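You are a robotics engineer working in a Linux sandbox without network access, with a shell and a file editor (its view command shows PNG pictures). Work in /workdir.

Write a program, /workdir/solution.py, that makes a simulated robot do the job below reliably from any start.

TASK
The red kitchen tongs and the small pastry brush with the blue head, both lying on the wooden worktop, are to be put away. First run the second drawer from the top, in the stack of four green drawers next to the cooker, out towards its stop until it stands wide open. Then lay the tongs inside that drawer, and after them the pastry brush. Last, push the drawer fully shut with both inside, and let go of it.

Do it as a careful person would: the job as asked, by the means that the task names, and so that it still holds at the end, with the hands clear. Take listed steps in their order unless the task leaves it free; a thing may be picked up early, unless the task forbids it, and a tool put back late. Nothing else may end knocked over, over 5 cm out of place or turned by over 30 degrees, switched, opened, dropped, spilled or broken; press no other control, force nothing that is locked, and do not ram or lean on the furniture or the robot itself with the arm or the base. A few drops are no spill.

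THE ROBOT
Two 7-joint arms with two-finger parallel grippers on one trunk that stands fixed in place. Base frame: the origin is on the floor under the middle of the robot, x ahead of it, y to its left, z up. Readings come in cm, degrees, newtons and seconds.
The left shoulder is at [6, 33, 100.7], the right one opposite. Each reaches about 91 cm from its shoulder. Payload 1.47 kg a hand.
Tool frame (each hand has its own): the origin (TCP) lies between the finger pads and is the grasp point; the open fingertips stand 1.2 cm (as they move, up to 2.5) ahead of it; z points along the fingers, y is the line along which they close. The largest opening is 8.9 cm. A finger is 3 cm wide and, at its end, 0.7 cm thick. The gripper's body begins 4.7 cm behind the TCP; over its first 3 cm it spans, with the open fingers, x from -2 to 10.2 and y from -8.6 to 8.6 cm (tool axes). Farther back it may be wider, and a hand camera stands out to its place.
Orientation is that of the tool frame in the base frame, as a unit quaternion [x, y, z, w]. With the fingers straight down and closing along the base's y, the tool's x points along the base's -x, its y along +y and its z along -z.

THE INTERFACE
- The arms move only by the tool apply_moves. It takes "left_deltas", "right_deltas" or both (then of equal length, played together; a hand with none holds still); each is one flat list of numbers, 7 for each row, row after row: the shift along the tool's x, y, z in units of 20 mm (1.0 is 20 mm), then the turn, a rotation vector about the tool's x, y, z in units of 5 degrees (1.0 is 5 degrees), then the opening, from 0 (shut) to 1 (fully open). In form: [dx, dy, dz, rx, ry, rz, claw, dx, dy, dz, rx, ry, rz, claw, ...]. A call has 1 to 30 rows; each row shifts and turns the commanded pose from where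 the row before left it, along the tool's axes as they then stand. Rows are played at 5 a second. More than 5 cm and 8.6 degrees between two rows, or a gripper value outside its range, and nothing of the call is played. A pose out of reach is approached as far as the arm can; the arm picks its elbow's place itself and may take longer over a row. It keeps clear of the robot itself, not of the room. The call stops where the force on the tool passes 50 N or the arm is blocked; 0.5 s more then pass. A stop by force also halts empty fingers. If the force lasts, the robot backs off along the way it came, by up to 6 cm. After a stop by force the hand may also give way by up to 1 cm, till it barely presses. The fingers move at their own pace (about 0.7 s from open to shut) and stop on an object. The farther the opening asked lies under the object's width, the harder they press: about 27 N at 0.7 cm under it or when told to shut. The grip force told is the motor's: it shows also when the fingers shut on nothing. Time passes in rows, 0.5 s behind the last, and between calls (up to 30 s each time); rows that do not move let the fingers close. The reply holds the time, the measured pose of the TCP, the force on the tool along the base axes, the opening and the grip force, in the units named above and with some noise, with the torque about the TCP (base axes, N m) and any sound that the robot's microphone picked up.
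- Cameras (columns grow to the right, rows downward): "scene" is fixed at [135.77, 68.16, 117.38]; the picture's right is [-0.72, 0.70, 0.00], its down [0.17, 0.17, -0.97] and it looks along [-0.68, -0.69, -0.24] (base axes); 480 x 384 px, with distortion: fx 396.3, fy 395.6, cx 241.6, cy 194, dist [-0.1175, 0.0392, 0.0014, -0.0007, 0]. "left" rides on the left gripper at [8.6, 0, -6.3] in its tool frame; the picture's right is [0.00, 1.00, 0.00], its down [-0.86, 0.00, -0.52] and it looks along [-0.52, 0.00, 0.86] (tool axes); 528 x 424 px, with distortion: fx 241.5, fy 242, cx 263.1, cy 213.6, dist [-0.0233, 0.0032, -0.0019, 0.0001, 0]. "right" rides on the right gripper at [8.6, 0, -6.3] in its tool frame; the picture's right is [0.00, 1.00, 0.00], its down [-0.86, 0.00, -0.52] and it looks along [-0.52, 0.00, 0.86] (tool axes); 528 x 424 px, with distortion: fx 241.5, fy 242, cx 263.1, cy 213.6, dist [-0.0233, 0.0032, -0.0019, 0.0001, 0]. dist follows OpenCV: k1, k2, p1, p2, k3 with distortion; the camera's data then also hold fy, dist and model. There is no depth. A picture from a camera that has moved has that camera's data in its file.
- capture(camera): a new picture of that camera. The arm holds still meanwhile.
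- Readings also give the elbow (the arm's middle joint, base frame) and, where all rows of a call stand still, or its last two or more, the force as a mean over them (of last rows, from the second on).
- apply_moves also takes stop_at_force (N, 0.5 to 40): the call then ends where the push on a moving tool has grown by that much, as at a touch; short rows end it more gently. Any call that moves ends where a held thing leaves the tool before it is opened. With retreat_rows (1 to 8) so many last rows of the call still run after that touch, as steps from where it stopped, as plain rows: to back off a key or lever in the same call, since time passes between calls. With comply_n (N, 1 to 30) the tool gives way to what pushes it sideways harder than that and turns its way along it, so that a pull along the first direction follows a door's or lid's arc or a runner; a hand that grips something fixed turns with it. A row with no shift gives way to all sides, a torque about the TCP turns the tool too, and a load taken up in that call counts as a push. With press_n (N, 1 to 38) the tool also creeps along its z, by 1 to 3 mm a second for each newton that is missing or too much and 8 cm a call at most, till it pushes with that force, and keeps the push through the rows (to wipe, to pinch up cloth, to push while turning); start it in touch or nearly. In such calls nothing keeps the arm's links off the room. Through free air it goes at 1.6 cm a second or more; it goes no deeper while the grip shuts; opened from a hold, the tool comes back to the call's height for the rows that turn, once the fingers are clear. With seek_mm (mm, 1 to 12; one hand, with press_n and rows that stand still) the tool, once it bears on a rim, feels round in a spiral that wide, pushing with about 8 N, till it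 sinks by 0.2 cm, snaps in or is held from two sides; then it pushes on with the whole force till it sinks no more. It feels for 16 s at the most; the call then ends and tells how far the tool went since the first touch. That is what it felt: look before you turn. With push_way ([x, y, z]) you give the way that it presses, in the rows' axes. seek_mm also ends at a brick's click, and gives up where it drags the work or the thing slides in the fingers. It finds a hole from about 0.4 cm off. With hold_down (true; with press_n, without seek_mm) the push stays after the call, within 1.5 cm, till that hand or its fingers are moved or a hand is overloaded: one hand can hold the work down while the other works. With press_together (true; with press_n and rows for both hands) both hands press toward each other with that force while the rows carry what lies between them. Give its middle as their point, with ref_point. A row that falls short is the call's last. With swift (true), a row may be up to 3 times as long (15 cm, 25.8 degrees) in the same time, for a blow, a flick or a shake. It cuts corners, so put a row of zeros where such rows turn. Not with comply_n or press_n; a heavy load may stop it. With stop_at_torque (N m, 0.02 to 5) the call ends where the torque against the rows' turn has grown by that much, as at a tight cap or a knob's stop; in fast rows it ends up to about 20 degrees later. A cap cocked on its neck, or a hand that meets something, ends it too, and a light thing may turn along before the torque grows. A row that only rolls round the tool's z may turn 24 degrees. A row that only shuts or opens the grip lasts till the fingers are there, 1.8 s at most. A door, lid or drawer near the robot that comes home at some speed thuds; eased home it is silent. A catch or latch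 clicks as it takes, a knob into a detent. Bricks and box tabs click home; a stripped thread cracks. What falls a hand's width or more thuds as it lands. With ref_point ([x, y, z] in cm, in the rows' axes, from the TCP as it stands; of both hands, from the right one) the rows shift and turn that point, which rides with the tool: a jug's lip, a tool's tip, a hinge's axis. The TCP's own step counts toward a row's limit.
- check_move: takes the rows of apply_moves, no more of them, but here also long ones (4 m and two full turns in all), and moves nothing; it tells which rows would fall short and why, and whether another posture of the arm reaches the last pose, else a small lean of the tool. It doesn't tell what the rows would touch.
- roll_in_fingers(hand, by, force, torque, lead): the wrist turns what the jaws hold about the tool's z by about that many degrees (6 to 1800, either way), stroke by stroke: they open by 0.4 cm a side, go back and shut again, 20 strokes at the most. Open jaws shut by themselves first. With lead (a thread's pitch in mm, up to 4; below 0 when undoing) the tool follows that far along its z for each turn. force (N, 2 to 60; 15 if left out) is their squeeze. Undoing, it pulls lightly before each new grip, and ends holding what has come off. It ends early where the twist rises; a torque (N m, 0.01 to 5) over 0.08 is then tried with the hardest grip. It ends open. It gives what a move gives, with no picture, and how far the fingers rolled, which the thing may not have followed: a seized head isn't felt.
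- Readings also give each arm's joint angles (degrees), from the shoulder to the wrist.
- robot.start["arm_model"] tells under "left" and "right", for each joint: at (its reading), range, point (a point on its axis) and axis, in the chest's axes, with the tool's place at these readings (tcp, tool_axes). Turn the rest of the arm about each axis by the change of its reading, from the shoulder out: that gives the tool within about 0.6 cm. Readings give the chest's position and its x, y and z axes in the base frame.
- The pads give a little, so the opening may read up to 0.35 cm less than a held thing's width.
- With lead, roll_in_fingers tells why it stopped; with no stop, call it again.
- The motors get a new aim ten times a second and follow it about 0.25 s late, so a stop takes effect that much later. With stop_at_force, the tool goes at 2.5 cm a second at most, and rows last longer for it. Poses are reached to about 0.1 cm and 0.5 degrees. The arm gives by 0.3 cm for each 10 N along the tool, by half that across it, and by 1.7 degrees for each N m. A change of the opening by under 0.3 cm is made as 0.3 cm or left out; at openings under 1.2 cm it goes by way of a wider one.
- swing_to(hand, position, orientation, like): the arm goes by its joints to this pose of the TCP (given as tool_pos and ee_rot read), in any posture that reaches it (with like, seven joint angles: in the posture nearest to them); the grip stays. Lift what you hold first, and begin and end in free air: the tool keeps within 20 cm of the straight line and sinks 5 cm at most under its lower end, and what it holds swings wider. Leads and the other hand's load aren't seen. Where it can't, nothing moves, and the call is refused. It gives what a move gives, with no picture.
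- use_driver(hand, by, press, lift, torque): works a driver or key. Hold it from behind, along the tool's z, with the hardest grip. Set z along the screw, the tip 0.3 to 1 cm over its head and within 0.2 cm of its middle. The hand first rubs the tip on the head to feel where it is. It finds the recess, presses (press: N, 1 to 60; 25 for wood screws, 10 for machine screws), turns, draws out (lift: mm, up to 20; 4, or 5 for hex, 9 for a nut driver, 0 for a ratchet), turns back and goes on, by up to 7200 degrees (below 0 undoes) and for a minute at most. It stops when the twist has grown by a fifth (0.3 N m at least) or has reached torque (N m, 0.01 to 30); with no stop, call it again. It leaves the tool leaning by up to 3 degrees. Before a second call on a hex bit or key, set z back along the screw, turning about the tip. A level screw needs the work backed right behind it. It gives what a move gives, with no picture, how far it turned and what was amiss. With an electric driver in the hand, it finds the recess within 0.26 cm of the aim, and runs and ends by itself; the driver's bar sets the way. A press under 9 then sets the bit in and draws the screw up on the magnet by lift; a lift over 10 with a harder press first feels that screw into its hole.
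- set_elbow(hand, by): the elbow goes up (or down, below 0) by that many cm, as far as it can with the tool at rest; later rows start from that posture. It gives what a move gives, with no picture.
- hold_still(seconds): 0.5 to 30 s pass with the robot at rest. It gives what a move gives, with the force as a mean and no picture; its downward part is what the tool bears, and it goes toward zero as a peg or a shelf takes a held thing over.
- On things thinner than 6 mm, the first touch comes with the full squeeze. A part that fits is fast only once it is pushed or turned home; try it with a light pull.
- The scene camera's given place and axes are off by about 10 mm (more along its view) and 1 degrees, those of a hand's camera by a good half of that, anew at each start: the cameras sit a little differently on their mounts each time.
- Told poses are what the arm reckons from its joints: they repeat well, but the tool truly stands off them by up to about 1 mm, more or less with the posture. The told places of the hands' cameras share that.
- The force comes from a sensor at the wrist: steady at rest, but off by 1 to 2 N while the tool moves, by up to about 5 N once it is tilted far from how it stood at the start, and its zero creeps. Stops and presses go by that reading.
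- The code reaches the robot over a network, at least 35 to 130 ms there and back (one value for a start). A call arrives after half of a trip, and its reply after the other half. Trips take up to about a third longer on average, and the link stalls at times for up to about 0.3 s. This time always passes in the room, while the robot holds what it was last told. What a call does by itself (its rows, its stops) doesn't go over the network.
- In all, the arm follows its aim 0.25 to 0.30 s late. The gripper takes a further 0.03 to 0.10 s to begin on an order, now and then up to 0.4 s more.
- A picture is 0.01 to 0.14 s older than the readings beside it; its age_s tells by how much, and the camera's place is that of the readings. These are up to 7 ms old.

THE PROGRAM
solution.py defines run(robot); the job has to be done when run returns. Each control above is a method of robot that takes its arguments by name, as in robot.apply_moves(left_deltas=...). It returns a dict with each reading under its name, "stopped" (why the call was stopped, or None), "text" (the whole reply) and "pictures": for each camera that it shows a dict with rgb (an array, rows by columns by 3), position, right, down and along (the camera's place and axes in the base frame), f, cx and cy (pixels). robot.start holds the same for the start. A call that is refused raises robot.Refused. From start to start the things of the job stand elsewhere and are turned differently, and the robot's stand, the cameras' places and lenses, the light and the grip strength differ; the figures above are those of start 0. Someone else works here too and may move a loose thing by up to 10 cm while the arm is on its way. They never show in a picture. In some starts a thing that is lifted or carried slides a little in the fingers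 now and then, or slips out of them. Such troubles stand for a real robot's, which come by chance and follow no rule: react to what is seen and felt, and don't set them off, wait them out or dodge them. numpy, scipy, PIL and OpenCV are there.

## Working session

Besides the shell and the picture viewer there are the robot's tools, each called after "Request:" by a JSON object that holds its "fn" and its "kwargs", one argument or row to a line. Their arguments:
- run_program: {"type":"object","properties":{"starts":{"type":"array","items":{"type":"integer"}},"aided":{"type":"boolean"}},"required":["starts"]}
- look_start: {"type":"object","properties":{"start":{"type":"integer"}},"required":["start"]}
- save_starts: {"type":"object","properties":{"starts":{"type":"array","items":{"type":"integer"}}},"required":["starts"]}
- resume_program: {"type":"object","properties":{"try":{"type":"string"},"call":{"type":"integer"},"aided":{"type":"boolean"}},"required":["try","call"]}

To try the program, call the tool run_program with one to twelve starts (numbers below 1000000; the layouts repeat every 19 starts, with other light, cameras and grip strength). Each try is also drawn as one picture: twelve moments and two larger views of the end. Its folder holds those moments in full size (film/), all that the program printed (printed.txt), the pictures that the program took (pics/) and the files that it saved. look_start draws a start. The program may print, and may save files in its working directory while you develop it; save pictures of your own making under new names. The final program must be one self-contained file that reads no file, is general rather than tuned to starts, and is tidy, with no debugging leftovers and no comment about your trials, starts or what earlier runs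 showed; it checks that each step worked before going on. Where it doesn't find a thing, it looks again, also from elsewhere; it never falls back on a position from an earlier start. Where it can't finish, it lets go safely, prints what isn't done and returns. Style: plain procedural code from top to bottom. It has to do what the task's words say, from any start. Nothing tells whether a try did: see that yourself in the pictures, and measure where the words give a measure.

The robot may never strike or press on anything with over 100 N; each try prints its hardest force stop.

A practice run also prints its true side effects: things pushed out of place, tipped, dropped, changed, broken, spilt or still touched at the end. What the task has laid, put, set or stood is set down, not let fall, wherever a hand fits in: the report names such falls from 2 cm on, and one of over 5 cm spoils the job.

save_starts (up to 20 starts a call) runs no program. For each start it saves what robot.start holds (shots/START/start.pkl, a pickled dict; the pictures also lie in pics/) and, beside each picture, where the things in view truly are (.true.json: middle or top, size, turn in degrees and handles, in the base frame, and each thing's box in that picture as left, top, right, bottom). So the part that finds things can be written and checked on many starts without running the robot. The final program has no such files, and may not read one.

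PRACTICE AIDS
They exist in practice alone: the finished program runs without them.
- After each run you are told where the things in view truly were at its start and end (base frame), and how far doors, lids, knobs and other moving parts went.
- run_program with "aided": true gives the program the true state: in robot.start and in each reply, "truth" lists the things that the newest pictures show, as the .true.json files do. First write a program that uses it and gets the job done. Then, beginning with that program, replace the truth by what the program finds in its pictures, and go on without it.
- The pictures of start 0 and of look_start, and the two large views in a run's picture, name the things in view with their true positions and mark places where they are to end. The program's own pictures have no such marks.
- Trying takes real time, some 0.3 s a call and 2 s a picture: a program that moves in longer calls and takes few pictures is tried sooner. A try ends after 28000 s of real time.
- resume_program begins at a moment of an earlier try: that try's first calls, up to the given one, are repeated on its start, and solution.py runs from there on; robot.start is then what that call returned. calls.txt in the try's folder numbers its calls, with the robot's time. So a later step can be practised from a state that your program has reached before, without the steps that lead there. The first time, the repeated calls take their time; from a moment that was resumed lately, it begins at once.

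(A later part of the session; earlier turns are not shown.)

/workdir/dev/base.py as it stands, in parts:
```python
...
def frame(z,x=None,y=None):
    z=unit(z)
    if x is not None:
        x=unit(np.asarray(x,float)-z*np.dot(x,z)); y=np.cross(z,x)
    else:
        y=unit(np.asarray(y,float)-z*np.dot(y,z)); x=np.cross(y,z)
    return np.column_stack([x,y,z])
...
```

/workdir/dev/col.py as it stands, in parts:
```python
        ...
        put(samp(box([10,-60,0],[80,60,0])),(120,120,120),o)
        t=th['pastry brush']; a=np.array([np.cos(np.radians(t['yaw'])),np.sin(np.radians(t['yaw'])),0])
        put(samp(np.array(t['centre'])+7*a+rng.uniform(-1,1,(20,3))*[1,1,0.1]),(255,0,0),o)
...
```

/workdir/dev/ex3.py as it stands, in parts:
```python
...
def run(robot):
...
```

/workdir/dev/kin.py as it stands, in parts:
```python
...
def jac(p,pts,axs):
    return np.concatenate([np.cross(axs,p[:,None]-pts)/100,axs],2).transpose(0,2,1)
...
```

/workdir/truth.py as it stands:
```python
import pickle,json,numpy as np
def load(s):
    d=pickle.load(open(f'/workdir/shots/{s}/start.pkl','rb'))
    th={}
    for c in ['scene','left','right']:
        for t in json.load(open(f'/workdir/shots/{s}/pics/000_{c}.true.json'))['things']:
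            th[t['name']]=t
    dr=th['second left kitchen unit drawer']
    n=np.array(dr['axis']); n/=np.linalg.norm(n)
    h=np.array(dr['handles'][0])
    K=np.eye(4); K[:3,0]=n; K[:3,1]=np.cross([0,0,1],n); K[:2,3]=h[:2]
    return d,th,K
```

```bash
mkdir -p /workdir/src; cd /workdir; cat > src/a_model.py <<'E'
"""Put the tongs and the pastry brush away in the second drawer from the top.

Lengths are in cm and poses are 4 x 4 matrices in the robot's base frame.  The
kitchen's frame lies on the floor under the handles of the shut drawers: x points
out of the drawers, y runs along the worktop away from the cooker.  Only shapes
are given here; where the kitchen and the things stand is found in the pictures.
"""
from types import SimpleNamespace

import cv2
import numpy as np
from scipy.optimize import least_squares
from scipy.spatial.transform import Rotation

S = SimpleNamespace()  # what the program knows at the moment; filled by run()

# ---------------------------------------------------------------- shapes

HANDS = ("left", "right")
UP = np.array([0.0, 0.0, 1.0])
FULL_OPENING = 8.88
WORKTOP_Z = 87.0
DRAWER_FLOOR_Z = 59.2
HANDLE_HEIGHTS = (76.0, 62.4, 48.8, 36.6)
HANDLE_Z = HANDLE_HEIGHTS[1]
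DRAWER_TRAVEL = 45.5
DRAWER_INSIDE = np.array([[-53.6, -15.0], [-7.0, 15.0]])

# Boxes are given by two opposite corners.
KITCHEN_BOXES = np.array([
    [[-70, -22, 0], [-4, 260, 84]],       # base units
    [[-70, -22, 83], [0, 260, 87]],       # worktop
    [[-5, -9, 75.2], [0.7, 9, 76.8]],     # top handle
    [[-5, -9, 35], [0.7, 9, 50]],         # lower handles
    [[-5, 19, 0], [-0.5, 65, 83]],        # dishwasher
    [[-5, 24, 62], [3, 60, 68]],          # its handle
    [[-70, -85, 0], [2.5, -22.5, 87]],    # cooker
    [[0, -85, 35], [6.5, -25, 74]],       # its handle and towel
    [[-90, -200, 0], [-55, 260, 250]],    # wall
    [[-70, -80, 134.5], [-18, -17, 250]],  # hood
    [[-70, -80, 141], [-26, 260, 250]],   # wall cupboards
    [[-70, -20, 128], [-42, 260, 250]],   # rail under them
    [[-45, 51, 87], [-19.5, 76, 101]],    # fruit bowl
    [[-60, 52, 87], [-40, 80, 116]],      # coffee press and carton
    [[135, -200, 0], [300, 260, 250]],    # far side of the aisle
], float)
DRAWER_BOXES = np.array([
    [[-55, -16.5, 56], [-5.8, 16.5, 59.2]],   # floor
    [[-55, -16.5, 56], [-5.8, -15, 66]],      # sides
    [[-55, 15, 56], [-5.8, 16.5, 66]],
    [[-7, -18.3, 56], [-4, 18.3, 69.4]],      # front
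    [[-4, -9, 61.6], [0.7, 9, 63.2]],         # handle
], float)
TRUNK_BOXES = np.array([
    [[-13, -46.5, 66.5], [18.5, 46.5, 74]],   # plate
    [[-8, -8, 0], [8, 8, 67]],                # column
    [[-13, -4, 74], [-5, 4, 165]],            # mast
    [[-13, -8, 152], [8, 8, 180]],            # head
    [[-0.5, 26.5, 74], [12.5, 39.5, 94]],     # arm bases
    [[-0.5, -39.5, 74], [12.5, -26.5, 94]],
], float)
# Housing, wrist and camera as balls (x, y, z, radius) in the tool frame.
HAND_BALLS = np.array([
    [0, 2.5, -9.5, 4.4], [0, -2.5, -9.5, 4.4], [0, 0, -14, 5], [0, 0, -19, 5],
    [0, 0, -24.5, 6], [8.9, 0, -7.2, 3.4], [6, 0, -9.5, 2.5], [-4.5, 0, -10, 2.8]])


def grid(xs, ys, zs):
    """All points with these coordinates."""
    return np.stack(np.meshgrid(xs, ys, zs), -1).reshape(-1, 3).astype(float)


def both_sides(xs, ys, z):
    """Points at (x, y, z) and their mirror images at -y."""
    xs, ys, zs = np.broadcast_arrays(xs, ys, z)
    return np.vstack([np.column_stack([xs, side * ys, zs]) for side in (1, -1)])


def tongs_arms(xs, z, outward=0.0):
    xs = np.asarray(xs, float)
    return both_sides(xs, 1.72 + 0.118 * xs + outward, z)


def brush_outline(outward):
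    xs = np.arange(-9.5, 4.1, 0.9)
    return both_sides(xs, 0.83 + 0.09 * np.maximum(xs, 0) + outward, 0.7)


def handle_bow(z, outward=0.0):
    ys = np.array([0.7, 2.1, 3.5, 4.9, 6.2, 7.3, 7.7, 7.8])
    xs = np.array([0, -0.03, -0.1, -0.25, -0.5, -1.2, -2.3, -3.4])
    return both_sides(xs, ys + outward, z)


def handle_marks(heights):
    return [
        ("brass", 1.0, np.vstack([handle_bow(z + d) for z in heights for d in (-0.25, 0.25)])),
        ("brass", -0.7, np.vstack([handle_bow(z + d)[[0, 1, 2, 3, 8, 9, 10, 11]]
                                   for z in heights for d in (-2.0, 2.0)])),
        ("brass", -0.3, np.vstack([handle_bow(z, 1.6)[[5, 6, 7, 13, 14, 15]] for z in heights]))]


# A mark is (colour, weight, points): that colour speaks for or against a pose there.
KITCHEN_MARKS = [
    ("wood", 1.0, grid([-2, -12, -28], np.arange(-19, 62, 10), [87])),
    ("wood", -0.7, grid([9, 18], np.arange(-20, 62, 16), [87])),
    ("wood", -0.5, grid([-4, -14, -28], [-26, -36], [88])),
    ("green", 1.0, grid([-4], [-15, -11, 11, 15], [22, 32, 43, 56, 69, 78])),
    ("green", -0.7, grid([-3], [23, 32, 45, -26, -35], [25, 45, 70]))]
STACK_MARKS = handle_marks(HANDLE_HEIGHTS) + [
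    ("green", 0.3, grid([-4], [-13, 0, 13], [28, 43, 56, 69]))]

# A thing's frame lies on its support, under its balance point, with x along it.
# A grip is (x, y, heading, opening, width when shut, cost); those that cost
# FAR_GRIP or more are too far from the balance point to carry it into the drawer.
FAR_GRIP = 2.0
TONGS = SimpleNamespace(
    name="tongs", colour="red", height=3.0, top_lean=22, finger_rise=1.5,
    boxes=np.array([[[-12.5, -2, 0], [0, 2, 3]], [[0, -3.7, 0], [15.2, 3.7, 3]]]),
    marks=[("red", 0.65, np.vstack([tongs_arms(np.arange(-9, 4.6, 1.5), z) for z in (1.0, 2.0)])),
           ("red", 0.35, np.vstack([tongs_arms([10, 11.5, 13, 14.3], 1.5), [[-11, 0, 2.8]]])),
           ("red", -0.4, np.vstack([tongs_arms([5.7, 7, 8.5, 16], 1.5), [[-14, 0, 1.5]]])),
           ("red", -0.6, np.vstack([tongs_arms(np.arange(-10, 15, 4), 1.5, 2.2),
                                    grid([5, 8, 11, 14], [0], [1.5])]))],
    grips=np.array([
        [0, 0, 0, 7.2, 1.2, 0], [-2, 0, 0, 7.0, 1.2, 0.8], [2, 0, 0, 7.6, 1.2, 0.8],
        [-5, 0, 0, 6.4, 1.3, 2.0], [-8, 0, 0, 5.8, 1.4, 2.5], [4, 0, 0, 8.0, 1.2, 2.0],
        [7, 2.55, 7, 4.4, 0.5, 3.5], [7, -2.55, -7, 4.4, 0.5, 3.5],
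        [12, 3.15, 7, 4.8, 0.5, 4.0], [12, -3.15, -7, 4.8, 0.5, 4.0]]))
BRUSH = SimpleNamespace(
    name="pastry brush", colour="blue", height=1.2, top_lean=7, finger_rise=0.45,
    boxes=np.array([[[-10.3, -1.2, 0], [4.3, 1.2, 1.2]], [[4.3, -1.8, 0], [10.3, 1.8, 1.2]]]),
    marks=[("blue", 0.7, grid([4.7, 6, 7.3, 8.6, 9.8], [-1.4, 0, 1.4], [0.8])),
           ("blue", -0.7, np.vstack([both_sides([5, 6.5, 8, 9.5], 2.4, 0.8),
                                     grid([3.5, 11], [-1.2, 0, 1.2], [0.8])])),
           ("edge", 0.6, brush_outline(0.0)),
           ("edge", -0.3, brush_outline(1.3)),
           ("edge", -0.15, grid(np.arange(-8, 3.1, 1.5), [0], [1.0])),
           ("spot", 0.12, np.array([[-9.35, 0, 0.9]]))],
    grips=np.array([
        [0, 0, 0, 5.0, 1.9, 0], [-2.5, 0, 0, 5.0, 1.7, 0.4], [-5, 0, 0, 5.0, 1.7, 1.4],
        [-8, 0, 0, 5.0, 1.7, 2.5], [2, 0, 0, 5.6, 2.2, 0.8], [6, 0, 0, 6.4, 3.4, 3.0]]))


# ---------------------------------------------------------------- poses

def make_pose(position, rotation):
    position, rotation = np.asarray(position, float), np.asarray(rotation, float)
    shape = np.broadcast_shapes(position.shape[:-1], rotation.shape[:-2])
    pose = np.tile(np.eye(4), shape + (1, 1))
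    pose[..., :3, :3], pose[..., :3, 3] = rotation, position
    return pose


def shift(x=0.0, y=0.0, z=0.0):
    return make_pose(np.stack(np.broadcast_arrays(x, y, z), -1), np.eye(3))


def turn(axis, degrees):
    vectors = np.radians(np.asarray(degrees, float))[..., None] * np.eye(3)["xyz".index(axis)]
    return make_pose(np.zeros(3), Rotation.from_rotvec(vectors).as_matrix())


def flat_pose(x, y, z, heading):
    return shift(x, y, z) @ turn("z", heading)


def inverse(pose):
    return np.linalg.inv(pose)


def place(pose, points):
    """Points (..., n, 3) of the pose's frame in the frame that the pose is given in."""
    return np.asarray(points) @ np.swapaxes(pose[..., :3, :3], -1, -2) + pose[..., None, :3, 3]


def heading_of(pose):
    return np.degrees(np.arctan2(pose[..., 1, 0], pose[..., 0, 0]))


def difference(a, b):
    """The shift and the turn (a rotation vector) from pose a to pose b, in base axes."""
    spin = Rotation.from_matrix(b[..., :3, :3] @ np.swapaxes(a[..., :3, :3], -1, -2))
    return b[..., :3, 3] - a[..., :3, 3], spin.as_rotvec()


def apart(a, b):
    """How many cm and degrees lie between two poses."""
    way, spin = difference(a, b)
    return np.linalg.norm(way, axis=-1), np.degrees(np.linalg.norm(spin, axis=-1))


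def between(a, b, part):
    way, spin = difference(a, b)
    return make_pose(a[..., :3, 3] + part * way,
                     Rotation.from_rotvec(part * spin).as_matrix() @ a[..., :3, :3])

E
cat > src/b_see.py <<'E'

# ---------------------------------------------------------------- seeing

def ramp(values, low, high):
    return np.clip((values - low) / (high - low), 0, 1).astype(np.float32)


def colour_maps(rgb):
    """For each colour that matters, how well every pixel shows it (0 to 1)."""
    logs = np.log(cv2.GaussianBlur(rgb.astype(np.float32), (0, 0), 0.7) + 4)
    warm, yellow, light = logs[..., 0] - logs[..., 1], logs[..., 1] - logs[..., 2], logs[..., 1]
    around = np.log(cv2.medianBlur(rgb, 31).astype(np.float32) + 4)
    glow = warm + yellow - (around[..., 0] - around[..., 2])
    shine = light - around[..., 1]
    slope = np.hypot(cv2.Sobel(light, cv2.CV_32F, 1, 0), cv2.Sobel(light, cv2.CV_32F, 0, 1)) / 8
    hollow = cv2.morphologyEx(np.ascontiguousarray(light), cv2.MORPH_BLACKHAT, np.ones((13, 13)))
    return {
        "wood": ramp(yellow, 0.16, 0.23) * ramp(warm, 0.08, 0.14) * ramp(light, 4.2, 4.5),
        "green": ramp(yellow - warm, 0.05, 0.1) * ramp(warm, 0.2, 0.13) * ramp(light, 5.2, 5.0),
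        "red": ramp(warm - 0.6 * yellow, 0.3, 0.7),
        "blue": ramp(yellow, -0.04, -0.22) * ramp(light, 3.2, 3.6),
        "brass": np.maximum(ramp(glow, 0.08, 0.35), ramp(shine, 0.35, 0.7)),
        "edge": slope / (slope + 0.025),
        "spot": ramp(cv2.GaussianBlur(hollow, (0, 0), 1.0), 0.1, 0.5)}


def make_view(camera, picture):
    axes = np.column_stack([picture["right"], picture["down"], picture["along"]])
    return SimpleNamespace(
        camera=camera, maps=colour_maps(picture["rgb"]),
        told=make_pose(picture["position"], Rotation.from_matrix(axes).as_matrix()),
        lens=np.array([[picture["f"], 0, picture["cx"]],
                       [0, picture.get("fy", picture["f"]), picture["cy"]], [0, 0, 1]]),
        dist=np.array(picture.get("dist", np.zeros(5)), float))


def mount_error(values):
    return make_pose(values[:3], Rotation.from_rotvec(np.radians(values[3:])).as_matrix())


def camera_pose(view):
    return view.told @ mount_error(S.mount[view.camera])


def pixel_rays(view, pixels):
    """Unit rays through these pixels, in the camera's axes."""
    flat = cv2.undistortPoints(np.reshape(pixels, (-1, 1, 2)).astype(float), view.lens, view.dist)
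    rays = np.column_stack([flat.reshape(-1, 2), np.ones(len(flat))])
    return rays / np.linalg.norm(rays, axis=1, keepdims=True)


def project(view, points):
    """Pixel columns and rows of points in the camera's frame; far outside if not in view."""
    depth = np.maximum(points[..., 2], 1e-3)
    x, y = np.clip(points[..., 0] / depth, -2, 2), np.clip(points[..., 1] / depth, -2, 2)
    k1, k2, p1, p2, k3 = view.dist
    r = x * x + y * y
    scale = 1 + r * (k1 + r * (k2 + r * k3))
    column = view.lens[0, 0] * (x * scale + 2 * p1 * x * y + p2 * (r + 2 * x * x)) + view.lens[0, 2]
    row = view.lens[1, 1] * (y * scale + p1 * (r + 2 * y * y) + 2 * p2 * x * y) + view.lens[1, 2]
    return np.where(points[..., 2] > 2, column, -99).astype(np.float32), row.astype(np.float32)


def ray_misses(values, pairs):
    """By how many pixels the rays of matched features pass each other, given a mount error."""
    error, misses = mount_error(values), []
    for first, second, rays_a, rays_b in pairs:
        a, b = first.told @ error, second.told @ error
        base = (a[:3, 3] - b[:3, 3]) / np.linalg.norm(a[:3, 3] - b[:3, 3])
        ray_b = rays_b @ b[:3, :3].T
        normal_a, normal_b = np.cross(base, rays_a @ a[:3, :3].T), np.cross(base, ray_b)
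        size = np.sqrt((normal_a ** 2).sum(1) + (normal_b ** 2).sum(1)) + 1e-6
        misses.append(first.lens[0, 0] * (normal_a * ray_b).sum(1) / size)
    return np.concatenate(misses)


def calibrate(view, rgb):
    """Refine how a hand's camera sits on its mount from features shared with earlier views."""
    hand = view.camera
    sift = cv2.SIFT_create(1200, contrastThreshold=0.012, enable_precise_upscale=True)
    features, view.codes = sift.detectAndCompute(cv2.cvtColor(rgb, cv2.COLOR_RGB2GRAY), None)
    if len(features) < 20:
        return
    view.rays = pixel_rays(view, [feature.pt for feature in features])
    for other in S.views[hand]:
        if apart(view.told, other.told)[0] < 5:
            continue
        matches = [(m.queryIdx, m.trainIdx)
                   for m, rival in cv2.BFMatcher().knnMatch(view.codes, other.codes, k=2)
                   if m.distance < 0.75 * rival.distance]
        ours, theirs = np.array(matches, int).reshape(-1, 2).T
        rays_a, rays_b = view.rays[ours], other.rays[theirs]
        usable = np.linalg.norm(rays_a - rays_b, axis=1) > 0.02  # not on the gripper itself
        usable &= abs(ray_misses(S.mount[hand], [(view, other, rays_a, rays_b)])) < 12
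        if usable.sum() >= 12:
            chosen = S.rng.permutation(np.flatnonzero(usable))[:60]
            S.pairs[hand].append((view, other, rays_a[chosen], rays_b[chosen]))
    S.views[hand].append(view)
    if not S.pairs[hand]:
        return
    for scale in (3.0, 1.0, 0.4):
        fit = least_squares(lambda x: np.concatenate([ray_misses(x, S.pairs[hand]), x]),
                            S.mount[hand], loss="cauchy", f_scale=scale)
        S.mount[hand] = fit.x
    spread = 0.5 * np.sqrt(np.diag(np.linalg.inv(fit.jac.T @ fit.jac + np.eye(6))))
    S.doubt[hand] = spread.max()


def agreement(views, marks, poses):
    """How well the marks, laid at each of the poses, agree with the views."""
    total = np.zeros(len(poses))
    for view in views:
        seen_from_camera = inverse(camera_pose(view)) @ poses
        for colour, weight, points in marks:
            columns, rows = project(view, place(seen_from_camera, points))
            total += weight * cv2.remap(view.maps[colour], columns, rows, cv2.INTER_LINEAR).mean(1)
    return total / len(views)


def refine(views, marks, poses, size, degrees, rounds=9):
    """Slide and turn each pose on its level to agree better; give the best one and its score."""
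    count, tries = len(poses), 60
    for step in 0.72 ** np.arange(rounds):
        x, y, heading = S.rng.normal(size=(3, count * tries)) * step * [[size], [size], [degrees]]
        nudges = flat_pose(x, y, 0, heading).reshape(count, tries, 4, 4)
        nudges[:, 0] = np.eye(4)
        options = poses[:, None] @ nudges
        scores = agreement(views, marks, options.reshape(-1, 4, 4)).reshape(count, tries)
        poses = options[np.arange(count), scores.argmax(1)]
    best = scores.max(1).argmax()
    return poses[best], scores[best].max()


def search(views, marks, guesses, size, degrees):
    """Refine the best guess of every heading; give the best outcome and its score."""
    scores = agreement(views, marks, guesses)
    sectors = heading_of(guesses) // 24
    leaders = [np.where(sectors == sector, scores, -9).argmax() for sector in np.unique(sectors)]
    return refine(views, marks, guesses[leaders], size, degrees)


def spot_kitchen(views):
    """The kitchen's rough pose, from the worktop's wood and the drawers' green."""
    out, along, heading = grid(np.arange(25, 110, 7), np.arange(-98, 99, 7), np.arange(0, 360, 6)).T
    return search(views, KITCHEN_MARKS, inverse(flat_pose(out, along, 0, heading)), 4, 4)


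def spot_stack(views, near):
    """The kitchen's exact pose, from the four handles."""
    x, y, heading = grid(np.arange(-7, 7.1, 0.7), np.arange(-9, 9.1, 1.5), np.arange(-9, 9.1, 3)).T
    guesses = near @ flat_pose(x, y, 0, heading)
    leaders = np.argsort(-agreement(views, STACK_MARKS, guesses))[:6]
    return refine(views, STACK_MARKS, guesses[leaders], 0.7, 2, rounds=12)


def spot_drawer(views):
    """How far the second drawer's handle stands out, and the score of that."""
    outs = np.arange(-1.5, DRAWER_TRAVEL + 2, 0.1)
    scores = agreement(views, handle_marks([HANDLE_Z]), S.kitchen @ shift(outs))
    return outs[scores.argmax()], scores.max()


def in_drawer(points, margin):
    """Whether points of the base frame lie over the drawer's floor, that far from its walls."""
    local = place(inverse(S.kitchen @ shift(S.opened)), points)[..., :2]
    return ((local > DRAWER_INSIDE[0] + margin) & (local < DRAWER_INSIDE[1] - margin)).all(-1)


def on_worktop(points, margin):
    x, y, _ = np.moveaxis(place(inverse(S.kitchen), points), -1, 0)
    return (x > -58 + margin) & (x < -margin) & (y > -80 + margin) & (y < 100 - margin)


def spot_thing(views, thing):
    """The pose of a thing on the worktop or on the drawer's floor, and its score."""
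    best = None, 0.0
    model = thing.marks[0][2]
    for level, supports in ((WORKTOP_Z, on_worktop), (DRAWER_FLOOR_Z, in_drawer)):
        spots = [np.zeros((0, 3))]
        for view in views:
            rows, columns = np.nonzero(view.maps[thing.colour] > 0.5)
            if len(rows):
                camera = camera_pose(view)
                rays = pixel_rays(view, np.column_stack([columns, rows])) @ camera[:3, :3].T
                reach = (level + thing.height / 2 - camera[2, 3]) / np.minimum(rays[:, 2], -1e-6)
                points = (camera[:3, 3] + reach[:, None] * rays)[reach > 0]
                spots.append(points[supports(points, -3)])
        spots = np.vstack(spots)
        if len(spots) < 5:
            continue
        count = 12000
        x, y, _ = S.rng.choice(spots, count).T
        model_x, model_y, _ = S.rng.choice(model, count).T
        guesses = flat_pose(x, y, level, S.rng.uniform(-180, 180, count)) @ shift(-model_x, -model_y)
        pose, score = search(views, thing.marks, guesses, 0.8, 5)
        if score > best[1]:
            best = pose, score
    return best

E
cat > dev/off.py <<'E'
import sys,time,glob,os,json; sys.path.insert(0,'/workdir/dev'); sys.path.insert(0,'/workdir')
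for f in sorted(glob.glob('/workdir/src/[a-z]_*.py')): exec(compile(open(f).read(),f,'exec'))
from truth import load
from cam import loadpic
np.set_printoptions(precision=2,suppress=True,linewidth=170)
def reset():
    S.rng=np.random.default_rng(0); S.mount={c:np.zeros(6) for c in('left','right','scene')}
    S.views={h:[] for h in HANDS}; S.pairs={h:[] for h in HANDS}; S.doubt={h:.5 for h in HANDS}; S.opened=0.
def true_pose(t):
    if t['name']=='tongs':
        return flat_pose(*t['handles'][0][:2],87.,t['yaw'])@shift(1.75)
    return flat_pose(*t['centre'][:2],87.,t['yaw'])
def err(a,b):
    if a is None: return 'none'
    d=inverse(b)@a; return '%5.1f %5.1f %6.1f'%(d[0,3],d[1,3],heading_of(d))
def draw(view,rgb,marks,pose,sc=1):
    im=cv2.resize(rgb[:,:,::-1],None,fx=sc,fy=sc,interpolation=cv2.INTER_CUBIC)
    for c,w,P in marks:
        u,v=project(view,place(inverse(camera_pose(view))@pose,P))
        for a,b in zip(u,v): cv2.circle(im,(int((a+.5)*sc),int((b+.5)*sc)),1,(0,255,0) if w>0 else (255,0,255),-1)
    return im
E
cat > dev/t5.py <<'E'
exec(open('/workdir/dev/off.py').read())
for s in range(38):
    reset(); d,th,K=load(s); t0=time.time()
    V=[make_view(c,p) for c,p in d['pictures'].items()]
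    k,sc=spot_kitchen(V); S.kitchen=k; t1=time.time()
    out=f'{s:2d} K {err(k,K)} {sc:.2f} ({agreement(V,KITCHEN_MARKS,K[None])[0]:.2f}) {t1-t0:.1f}s'
    for T in (TONGS,BRUSH):
        p,sc=spot_thing(V,T); out+=f' | {err(p,true_pose(th[T.name]))} {sc:.2f}'
    print(out,'%.1fs'%(time.time()-t1))
E
python3 dev/t5.py
```

```text
 0 K   0.4  -1.4    0.1 1.29 (1.23) 0.5s |   0.2   0.7    0.3 0.43 |   2.7   1.6   -7.8 0.42 0.7s
 1 K   0.9  -2.4    2.1 1.41 (1.29) 0.4s |  -0.4   0.3    2.2 0.49 |  -0.3   0.9   -2.2 0.45 0.8s
 2 K  -0.3  -0.3   -1.5 1.61 (1.60) 0.4s |   0.6   0.2   -4.1 0.43 |   0.7   0.0   -5.2 0.48 0.4s
 3 K   0.7  -1.5    1.7 1.52 (1.45) 0.4s |  -0.7  -0.4    0.3 0.34 |   1.0  -0.6   -0.6 0.46 0.5s
 4 K   1.0  -2.0    0.5 1.04 (0.98) 0.4s |   0.7   0.8    3.1 0.21 |   0.1   0.8   -0.2 0.39 0.4s
 5 K   2.1   0.2   -0.3 1.50 (1.29) 0.4s |  -0.2  -0.1    0.3 0.49 |  -0.3   0.8    0.8 0.34 0.4s
 6 K   2.2   3.5   -0.4 1.45 (1.37) 0.4s |   2.8   0.7    0.2 0.39 |  -0.4   0.2   -0.0 0.59 0.6s
 7 K  -0.4   0.6   -0.6 1.37 (1.33) 0.4s |  -0.3   1.2   -0.5 0.53 |   0.6  -0.5   -7.3 0.51 0.6s
 8 K   3.4   2.2   -0.0 1.69 (1.51) 0.4s |  -0.1  -1.4    2.3 0.77 |  -0.5  -0.5    1.3 0.60 0.8s
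 9 K  -0.2   0.2    0.6 1.50 (1.49) 0.4s |   0.5  -0.2    0.1 0.43 |   0.4   1.0    2.9 0.42 0.6s
10 K  -0.4   0.7   -1.2 1.37 (1.31) 0.4s |   0.3  -0.1   -0.6 0.37 |  -0.4   0.1    0.9 0.36 0.6s
11 K   1.9  -0.3   -2.7 1.11 (1.05) 0.4s |  -0.6   1.3   -3.3 0.30 |  -3.4   0.9    5.9 0.29 0.4s
12 K   3.0  -0.3   -0.5 1.57 (1.46) 0.4s |   0.0  -0.7    4.7 0.47 |  -7.0   6.0  -10.1 0.24 0.6s
13 K   1.2   1.0    3.6 1.48 (1.38) 0.4s |   1.0   1.0    1.3 0.40 |  15.2  -0.9  173.5 0.46 0.6s
14 K   1.2  -0.7    2.8 1.36 (1.24) 0.4s |   0.3  -0.1    0.8 0.36 |  -0.2   0.1   -0.1 0.50 0.4s
15 K  -0.4  -1.4    1.5 1.28 (1.14) 0.4s |   0.2  -0.5   -2.0 0.29 | -96.0  26.0  143.3 0.29 0.4s
16 K   2.0   0.4   -1.0 1.34 (1.17) 0.4s |  -1.3  -0.4   -0.7 0.27 |   0.6   0.6    0.3 0.38 0.4s
17 K   1.9   0.6   -1.5 1.46 (1.24) 0.4s |   0.9   1.4    1.8 0.28 |   1.0  -0.7    3.6 0.51 0.6s
18 K   2.7  -0.5    2.4 1.50 (1.28) 0.4s |  -1.5   0.9    0.9 0.19 |  -4.3   9.3  -46.3 0.23 0.6s
19 K   0.2  -1.0    5.8 1.56 (1.40) 0.4s |  -1.0  -0.4   -0.4 0.41 |   0.4   0.9   -6.3 0.44 0.6s
20 K   1.9  -0.3    0.5 1.65 (1.51) 0.4s |  -0.2   0.5    1.4 0.37 |  14.9  -0.4  178.3 0.42 0.6s
21 K   0.4   2.2    3.2 1.66 (1.59) 0.4s |  -0.0   1.4   -1.9 0.45 |   0.4   0.2   -1.9 0.50 0.4s
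22 K   3.1   4.0   -0.2 1.52 (1.20) 0.4s |  -0.0  -0.3    1.3 0.36 |  -0.4  -0.2    0.6 0.32 0.6s
23 K  -0.5  -1.8   -0.9 1.18 (1.12) 0.4s |   0.4   0.0    0.2 0.47 |   0.4  -0.5   -0.2 0.37 0.4s
24 K   2.2   2.2    1.0 1.71 (1.58) 0.4s |   2.5  -0.3    1.2 0.26 |   1.0  -0.1   -1.0 0.34 0.4s
25 K   0.7  -0.7    5.1 1.51 (1.36) 0.4s |   1.1  -0.1    1.2 0.20 |  -0.2   0.2    0.1 0.47 0.6s
26 K  -0.2  -1.3   -1.0 1.44 (1.36) 0.4s |   0.4   0.1    0.5 0.62 |  -0.3   0.6   -5.9 0.66 0.8s
27 K   3.3  -2.2  -10.8 1.13 (1.11) 0.4s |  -0.9  -0.7    4.1 0.40 |   5.4   7.1  -82.7 0.39 0.8s
28 K   4.5  -1.0   10.7 1.12 (1.06) 0.4s |   1.7   0.0    4.9 0.35 |   6.5   9.9  -72.3 0.28 0.6s
29 K  -0.3   0.6   -2.1 1.65 (1.59) 0.4s |  -0.0   0.9    0.6 0.32 | -23.0 -17.1   82.6 0.33 0.6s
30 K   7.7  -0.4    1.0 1.16 (0.99) 0.4s |   0.1   1.8   -9.2 0.33 |  14.9   0.5 -169.1 0.40 0.6s
31 K   2.3   0.8    4.1 1.62 (1.52) 0.4s |  -0.6  -0.2   -0.1 0.36 |  18.7   3.8 -150.0 0.23 0.5s
32 K   1.2  -1.9   -2.6 1.47 (1.41) 0.4s |   1.9   1.0   36.9 0.22 |   0.5  -0.1    6.6 0.40 0.6s
33 K   1.7  -0.0    0.8 1.47 (1.35) 0.4s |  -1.0   0.1    0.1 0.43 |   0.2  -0.2   -0.6 0.47 0.4s
34 K  -0.5  -2.4    4.1 1.02 (0.84) 0.4s |   1.5   0.1    0.2 0.40 |  14.0   3.5 -134.1 0.26 0.5s
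35 K   1.3  -0.5    2.2 1.75 (1.70) 0.4s |  -1.8  -1.0   -0.2 0.31 |   0.4   0.2   -0.0 0.44 0.6s
36 K   0.6  -0.5   -2.2 1.51 (1.41) 0.4s |  -0.3   0.5    0.7 0.38 |  -0.1   0.5   -0.8 0.46 0.6s
37 K   2.4   1.0   -1.9 1.61 (1.38) 0.4s |  -1.6  -0.1   -0.4 0.58 |  -0.9  -0.2   -1.7 0.43 0.6s
```

```bash
cd /workdir && ls && cat src/a_model.py
```

```text
dev
m_left.jpg
m_right.jpg
m_scene.jpg
mont.py
pics
runs
shots
solution.py
src
start0
summ.py
truth.py
v.jpg
v.png
"""Put the tongs and the pastry brush away in the second drawer from the top.

Lengths are in cm and poses are 4 x 4 matrices in the robot's base frame.  The
kitchen's frame lies on the floor under the handles of the shut drawers: x points
out of the drawers, y runs along the worktop away from the cooker.  Only shapes
are given here; where the kitchen and the things stand is found in the pictures.
"""
from types import SimpleNamespace

import cv2
import numpy as np
from scipy.optimize import least_squares
from scipy.spatial.transform import Rotation

S = SimpleNamespace()  # what the program knows at the moment; filled by run()

# ---------------------------------------------------------------- shapes

HANDS = ("left", "right")
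UP = np.array([0.0, 0.0, 1.0])
FULL_OPENING = 8.88
WORKTOP_Z = 87.0
DRAWER_FLOOR_Z = 59.2
HANDLE_HEIGHTS = (76.0, 62.4, 48.8, 36.6)
HANDLE_Z = HANDLE_HEIGHTS[1]
DRAWER_TRAVEL = 45.5
DRAWER_INSIDE = np.array([[-53.6, -15.0], [-7.0, 15.0]])

# Boxes are given by two opposite corners.
KITCHEN_BOXES = np.array([
    [[-70, -22, 0], [-4, 260, 84]],       # base units
    [[-70, -22, 83], [0, 260, 87]],       # worktop
    [[-5, -9, 75.2], [0.7, 9, 76.8]],     # top handle
    [[-5, -9, 35], [0.7, 9, 50]],         # lower handles
    [[-5, 19, 0], [-0.5, 65, 83]],        # dishwasher
    [[-5, 24, 62], [3, 60, 68]],          # its handle
    [[-70, -85, 0], [2.5, -22.5, 87]],    # cooker
    [[0, -85, 35], [6.5, -25, 74]],       # its handle and towel
    [[-90, -200, 0], [-55, 260, 250]],    # wall
    [[-70, -80, 134.5], [-18, -17, 250]],  # hood
    [[-70, -80, 141], [-26, 260, 250]],   # wall cupboards
    [[-70, -20, 128], [-42, 260, 250]],   # rail under them
    [[-45, 51, 87], [-19.5, 76, 101]],    # fruit bowl
    [[-60, 52, 87], [-40, 80, 116]],      # coffee press and carton
    [[135, -200, 0], [300, 260, 250]],    # far side of the aisle
], float)
DRAWER_BOXES = np.array([
    [[-55, -16.5, 56], [-5.8, 16.5, 59.2]],   # floor
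    [[-55, -16.5, 56], [-5.8, -15, 66]],      # sides
    [[-55, 15, 56], [-5.8, 16.5, 66]],
    [[-7, -18.3, 56], [-4, 18.3, 69.4]],      # front
    [[-4, -9, 61.6], [0.7, 9, 63.2]],         # handle
], float)
TRUNK_BOXES = np.array([
    [[-13, -46.5, 66.5], [18.5, 46.5, 74]],   # plate
    [[-8, -8, 0], [8, 8, 67]],                # column
    [[-13, -4, 74], [-5, 4, 165]],            # mast
    [[-13, -8, 152], [8, 8, 180]],            # head
    [[-0.5, 26.5, 74], [12.5, 39.5, 94]],     # arm bases
    [[-0.5, -39.5, 74], [12.5, -26.5, 94]],
], float)
# Housing, wrist and camera as balls (x, y, z, radius) in the tool frame.
HAND_BALLS = np.array([
    [0, 2.5, -9.5, 4.4], [0, -2.5, -9.5, 4.4], [0, 0, -14, 5], [0, 0, -19, 5],
    [0, 0, -24.5, 6], [8.9, 0, -7.2, 3.4], [6, 0, -9.5, 2.5], [-4.5, 0, -10, 2.8]])


def grid(xs, ys, zs):
    """All points with these coordinates."""
    return np.stack(np.meshgrid(xs, ys, zs), -1).reshape(-1, 3).astype(float)


def both_sides(xs, ys, z):
    """Points at (x, y, z) and their mirror images at -y."""
    xs, ys, zs = np.broadcast_arrays(xs, ys, z)
    return np.vstack([np.column_stack([xs, side * ys, zs]) for side in (1, -1)])


def tongs_arms(xs, z, outward=0.0):
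    xs = np.asarray(xs, float)
    return both_sides(xs, 1.72 + 0.118 * xs + outward, z)


def brush_outline(outward):
    xs = np.arange(-9.5, 4.1, 0.9)
    return both_sides(xs, 0.83 + 0.09 * np.maximum(xs, 0) + outward, 0.7)


def handle_bow(z, outward=0.0):
    ys = np.array([0.7, 2.1, 3.5, 4.9, 6.2, 7.3, 7.7, 7.8])
    xs = np.array([0, -0.03, -0.1, -0.25, -0.5, -1.2, -2.3, -3.4])
    return both_sides(xs, ys + outward, z)


def handle_marks(heights):
    return [
        ("brass", 1.0, np.vstack([handle_bow(z + d) for z in heights for d in (-0.25, 0.25)])),
        ("brass", -0.7, np.vstack([handle_bow(z + d)[[0, 1, 2, 3, 8, 9, 10, 11]]
                                   for z in heights for d in (-2.0, 2.0)])),
        ("brass", -0.3, np.vstack([handle_bow(z, 1.6)[[5, 6, 7, 13, 14, 15]] for z in heights]))]


# A mark is (colour, weight, points): that colour speaks for or against a pose there.
KITCHEN_MARKS = [
    ("wood", 1.0, grid([-2, -12, -28], np.arange(-19, 62, 10), [87])),
    ("wood", -0.7, grid([9, 18], np.arange(-20, 62, 16), [87])),
    ("wood", -0.5, grid([-4, -14, -28], [-26, -36], [88])),
    ("green", 1.0, grid([-4], [-15, -11, 11, 15], [22, 32, 43, 56, 69, 78])),
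    ("green", -0.7, grid([-3], [23, 32, 45, -26, -35], [25, 45, 70]))]
STACK_MARKS = handle_marks(HANDLE_HEIGHTS) + [
    ("green", 0.3, grid([-4], [-13, 0, 13], [28, 43, 56, 69]))]

# A thing's frame lies on its support, under its balance point, with x along it.
# A grip is (x, y, heading, opening, width when shut, cost); those that cost
# FAR_GRIP or more are too far from the balance point to carry it into the drawer.
FAR_GRIP = 2.0
TONGS = SimpleNamespace(
    name="tongs", colour="red", height=3.0, top_lean=22, finger_rise=1.5,
    boxes=np.array([[[-12.5, -2, 0], [0, 2, 3]], [[0, -3.7, 0], [15.2, 3.7, 3]]]),
    marks=[("red", 0.65, np.vstack([tongs_arms(np.arange(-9, 4.6, 1.5), z) for z in (1.0, 2.0)])),
           ("red", 0.35, np.vstack([tongs_arms([10, 11.5, 13, 14.3], 1.5), [[-11, 0, 2.8]]])),
           ("red", -0.4, np.vstack([tongs_arms([5.7, 7, 8.5, 16], 1.5), [[-14, 0, 1.5]]])),
           ("red", -0.6, np.vstack([tongs_arms(np.arange(-10, 15, 4), 1.5, 2.2),
                                    grid([5, 8, 11, 14], [0], [1.5])]))],
    grips=np.array([
        [0, 0, 0, 7.2, 1.2, 0], [-2, 0, 0, 7.0, 1.2, 0.8], [2, 0, 0, 7.6, 1.2, 0.8],
        [-5, 0, 0, 6.4, 1.3, 2.0], [-8, 0, 0, 5.8, 1.4, 2.5], [4, 0, 0, 8.0, 1.2, 2.0],
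        [7, 2.55, 7, 4.4, 0.5, 3.5], [7, -2.55, -7, 4.4, 0.5, 3.5],
        [12, 3.15, 7, 4.8, 0.5, 4.0], [12, -3.15, -7, 4.8, 0.5, 4.0]]))
BRUSH = SimpleNamespace(
    name="pastry brush", colour="blue", height=1.2, top_lean=7, finger_rise=0.45,
    boxes=np.array([[[-10.3, -1.2, 0], [4.3, 1.2, 1.2]], [[4.3, -1.8, 0], [10.3, 1.8, 1.2]]]),
    marks=[("blue", 0.7, grid([4.7, 6, 7.3, 8.6, 9.8], [-1.4, 0, 1.4], [0.8])),
           ("blue", -0.7, np.vstack([both_sides([5, 6.5, 8, 9.5], 2.4, 0.8),
                                     grid([3.5, 11], [-1.2, 0, 1.2], [0.8])])),
           ("edge", 0.6, brush_outline(0.0)),
           ("edge", -0.3, brush_outline(1.3)),
           ("edge", -0.15, grid(np.arange(-8, 3.1, 1.5), [0], [1.0])),
           ("spot", 0.12, np.array([[-9.35, 0, 0.9]]))],
    grips=np.array([
        [0, 0, 0, 5.0, 1.9, 0], [-2.5, 0, 0, 5.0, 1.7, 0.4], [-5, 0, 0, 5.0, 1.7, 1.4],
        [-8, 0, 0, 5.0, 1.7, 2.5], [2, 0, 0, 5.6, 2.2, 0.8], [6, 0, 0, 6.4, 3.4, 3.0]]))


# ---------------------------------------------------------------- poses

def make_pose(position, rotation):
    position, rotation = np.asarray(position, float), np.asarray(rotation, float)
    shape = np.broadcast_shapes(position.shape[:-1], rotation.shape[:-2])
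    pose = np.tile(np.eye(4), shape + (1, 1))
    pose[..., :3, :3], pose[..., :3, 3] = rotation, position
    return pose


def shift(x=0.0, y=0.0, z=0.0):
    return make_pose(np.stack(np.broadcast_arrays(x, y, z), -1), np.eye(3))


def turn(axis, degrees):
    vectors = np.radians(np.asarray(degrees, float))[..., None] * np.eye(3)["xyz".index(axis)]
    return make_pose(np.zeros(3), Rotation.from_rotvec(vectors).as_matrix())


def flat_pose(x, y, z, heading):
    return shift(x, y, z) @ turn("z", heading)


def inverse(pose):
    return np.linalg.inv(pose)


def place(pose, points):
    """Points (..., n, 3) of the pose's frame in the frame that the pose is given in."""
    return np.asarray(points) @ np.swapaxes(pose[..., :3, :3], -1, -2) + pose[..., None, :3, 3]


def heading_of(pose):
    return np.degrees(np.arctan2(pose[..., 1, 0], pose[..., 0, 0]))


def difference(a, b):
    """The shift and the turn (a rotation vector) from pose a to pose b, in base axes."""
    spin = Rotation.from_matrix(b[..., :3, :3] @ np.swapaxes(a[..., :3, :3], -1, -2))
    return b[..., :3, 3] - a[..., :3, 3], spin.as_rotvec()


def apart(a, b):
    """How many cm and degrees lie between two poses."""
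    way, spin = difference(a, b)
    return np.linalg.norm(way, axis=-1), np.degrees(np.linalg.norm(spin, axis=-1))


def between(a, b, part):
    way, spin = difference(a, b)
    return make_pose(a[..., :3, 3] + part * way,
                     Rotation.from_rotvec(part * spin).as_matrix() @ a[..., :3, :3])
```

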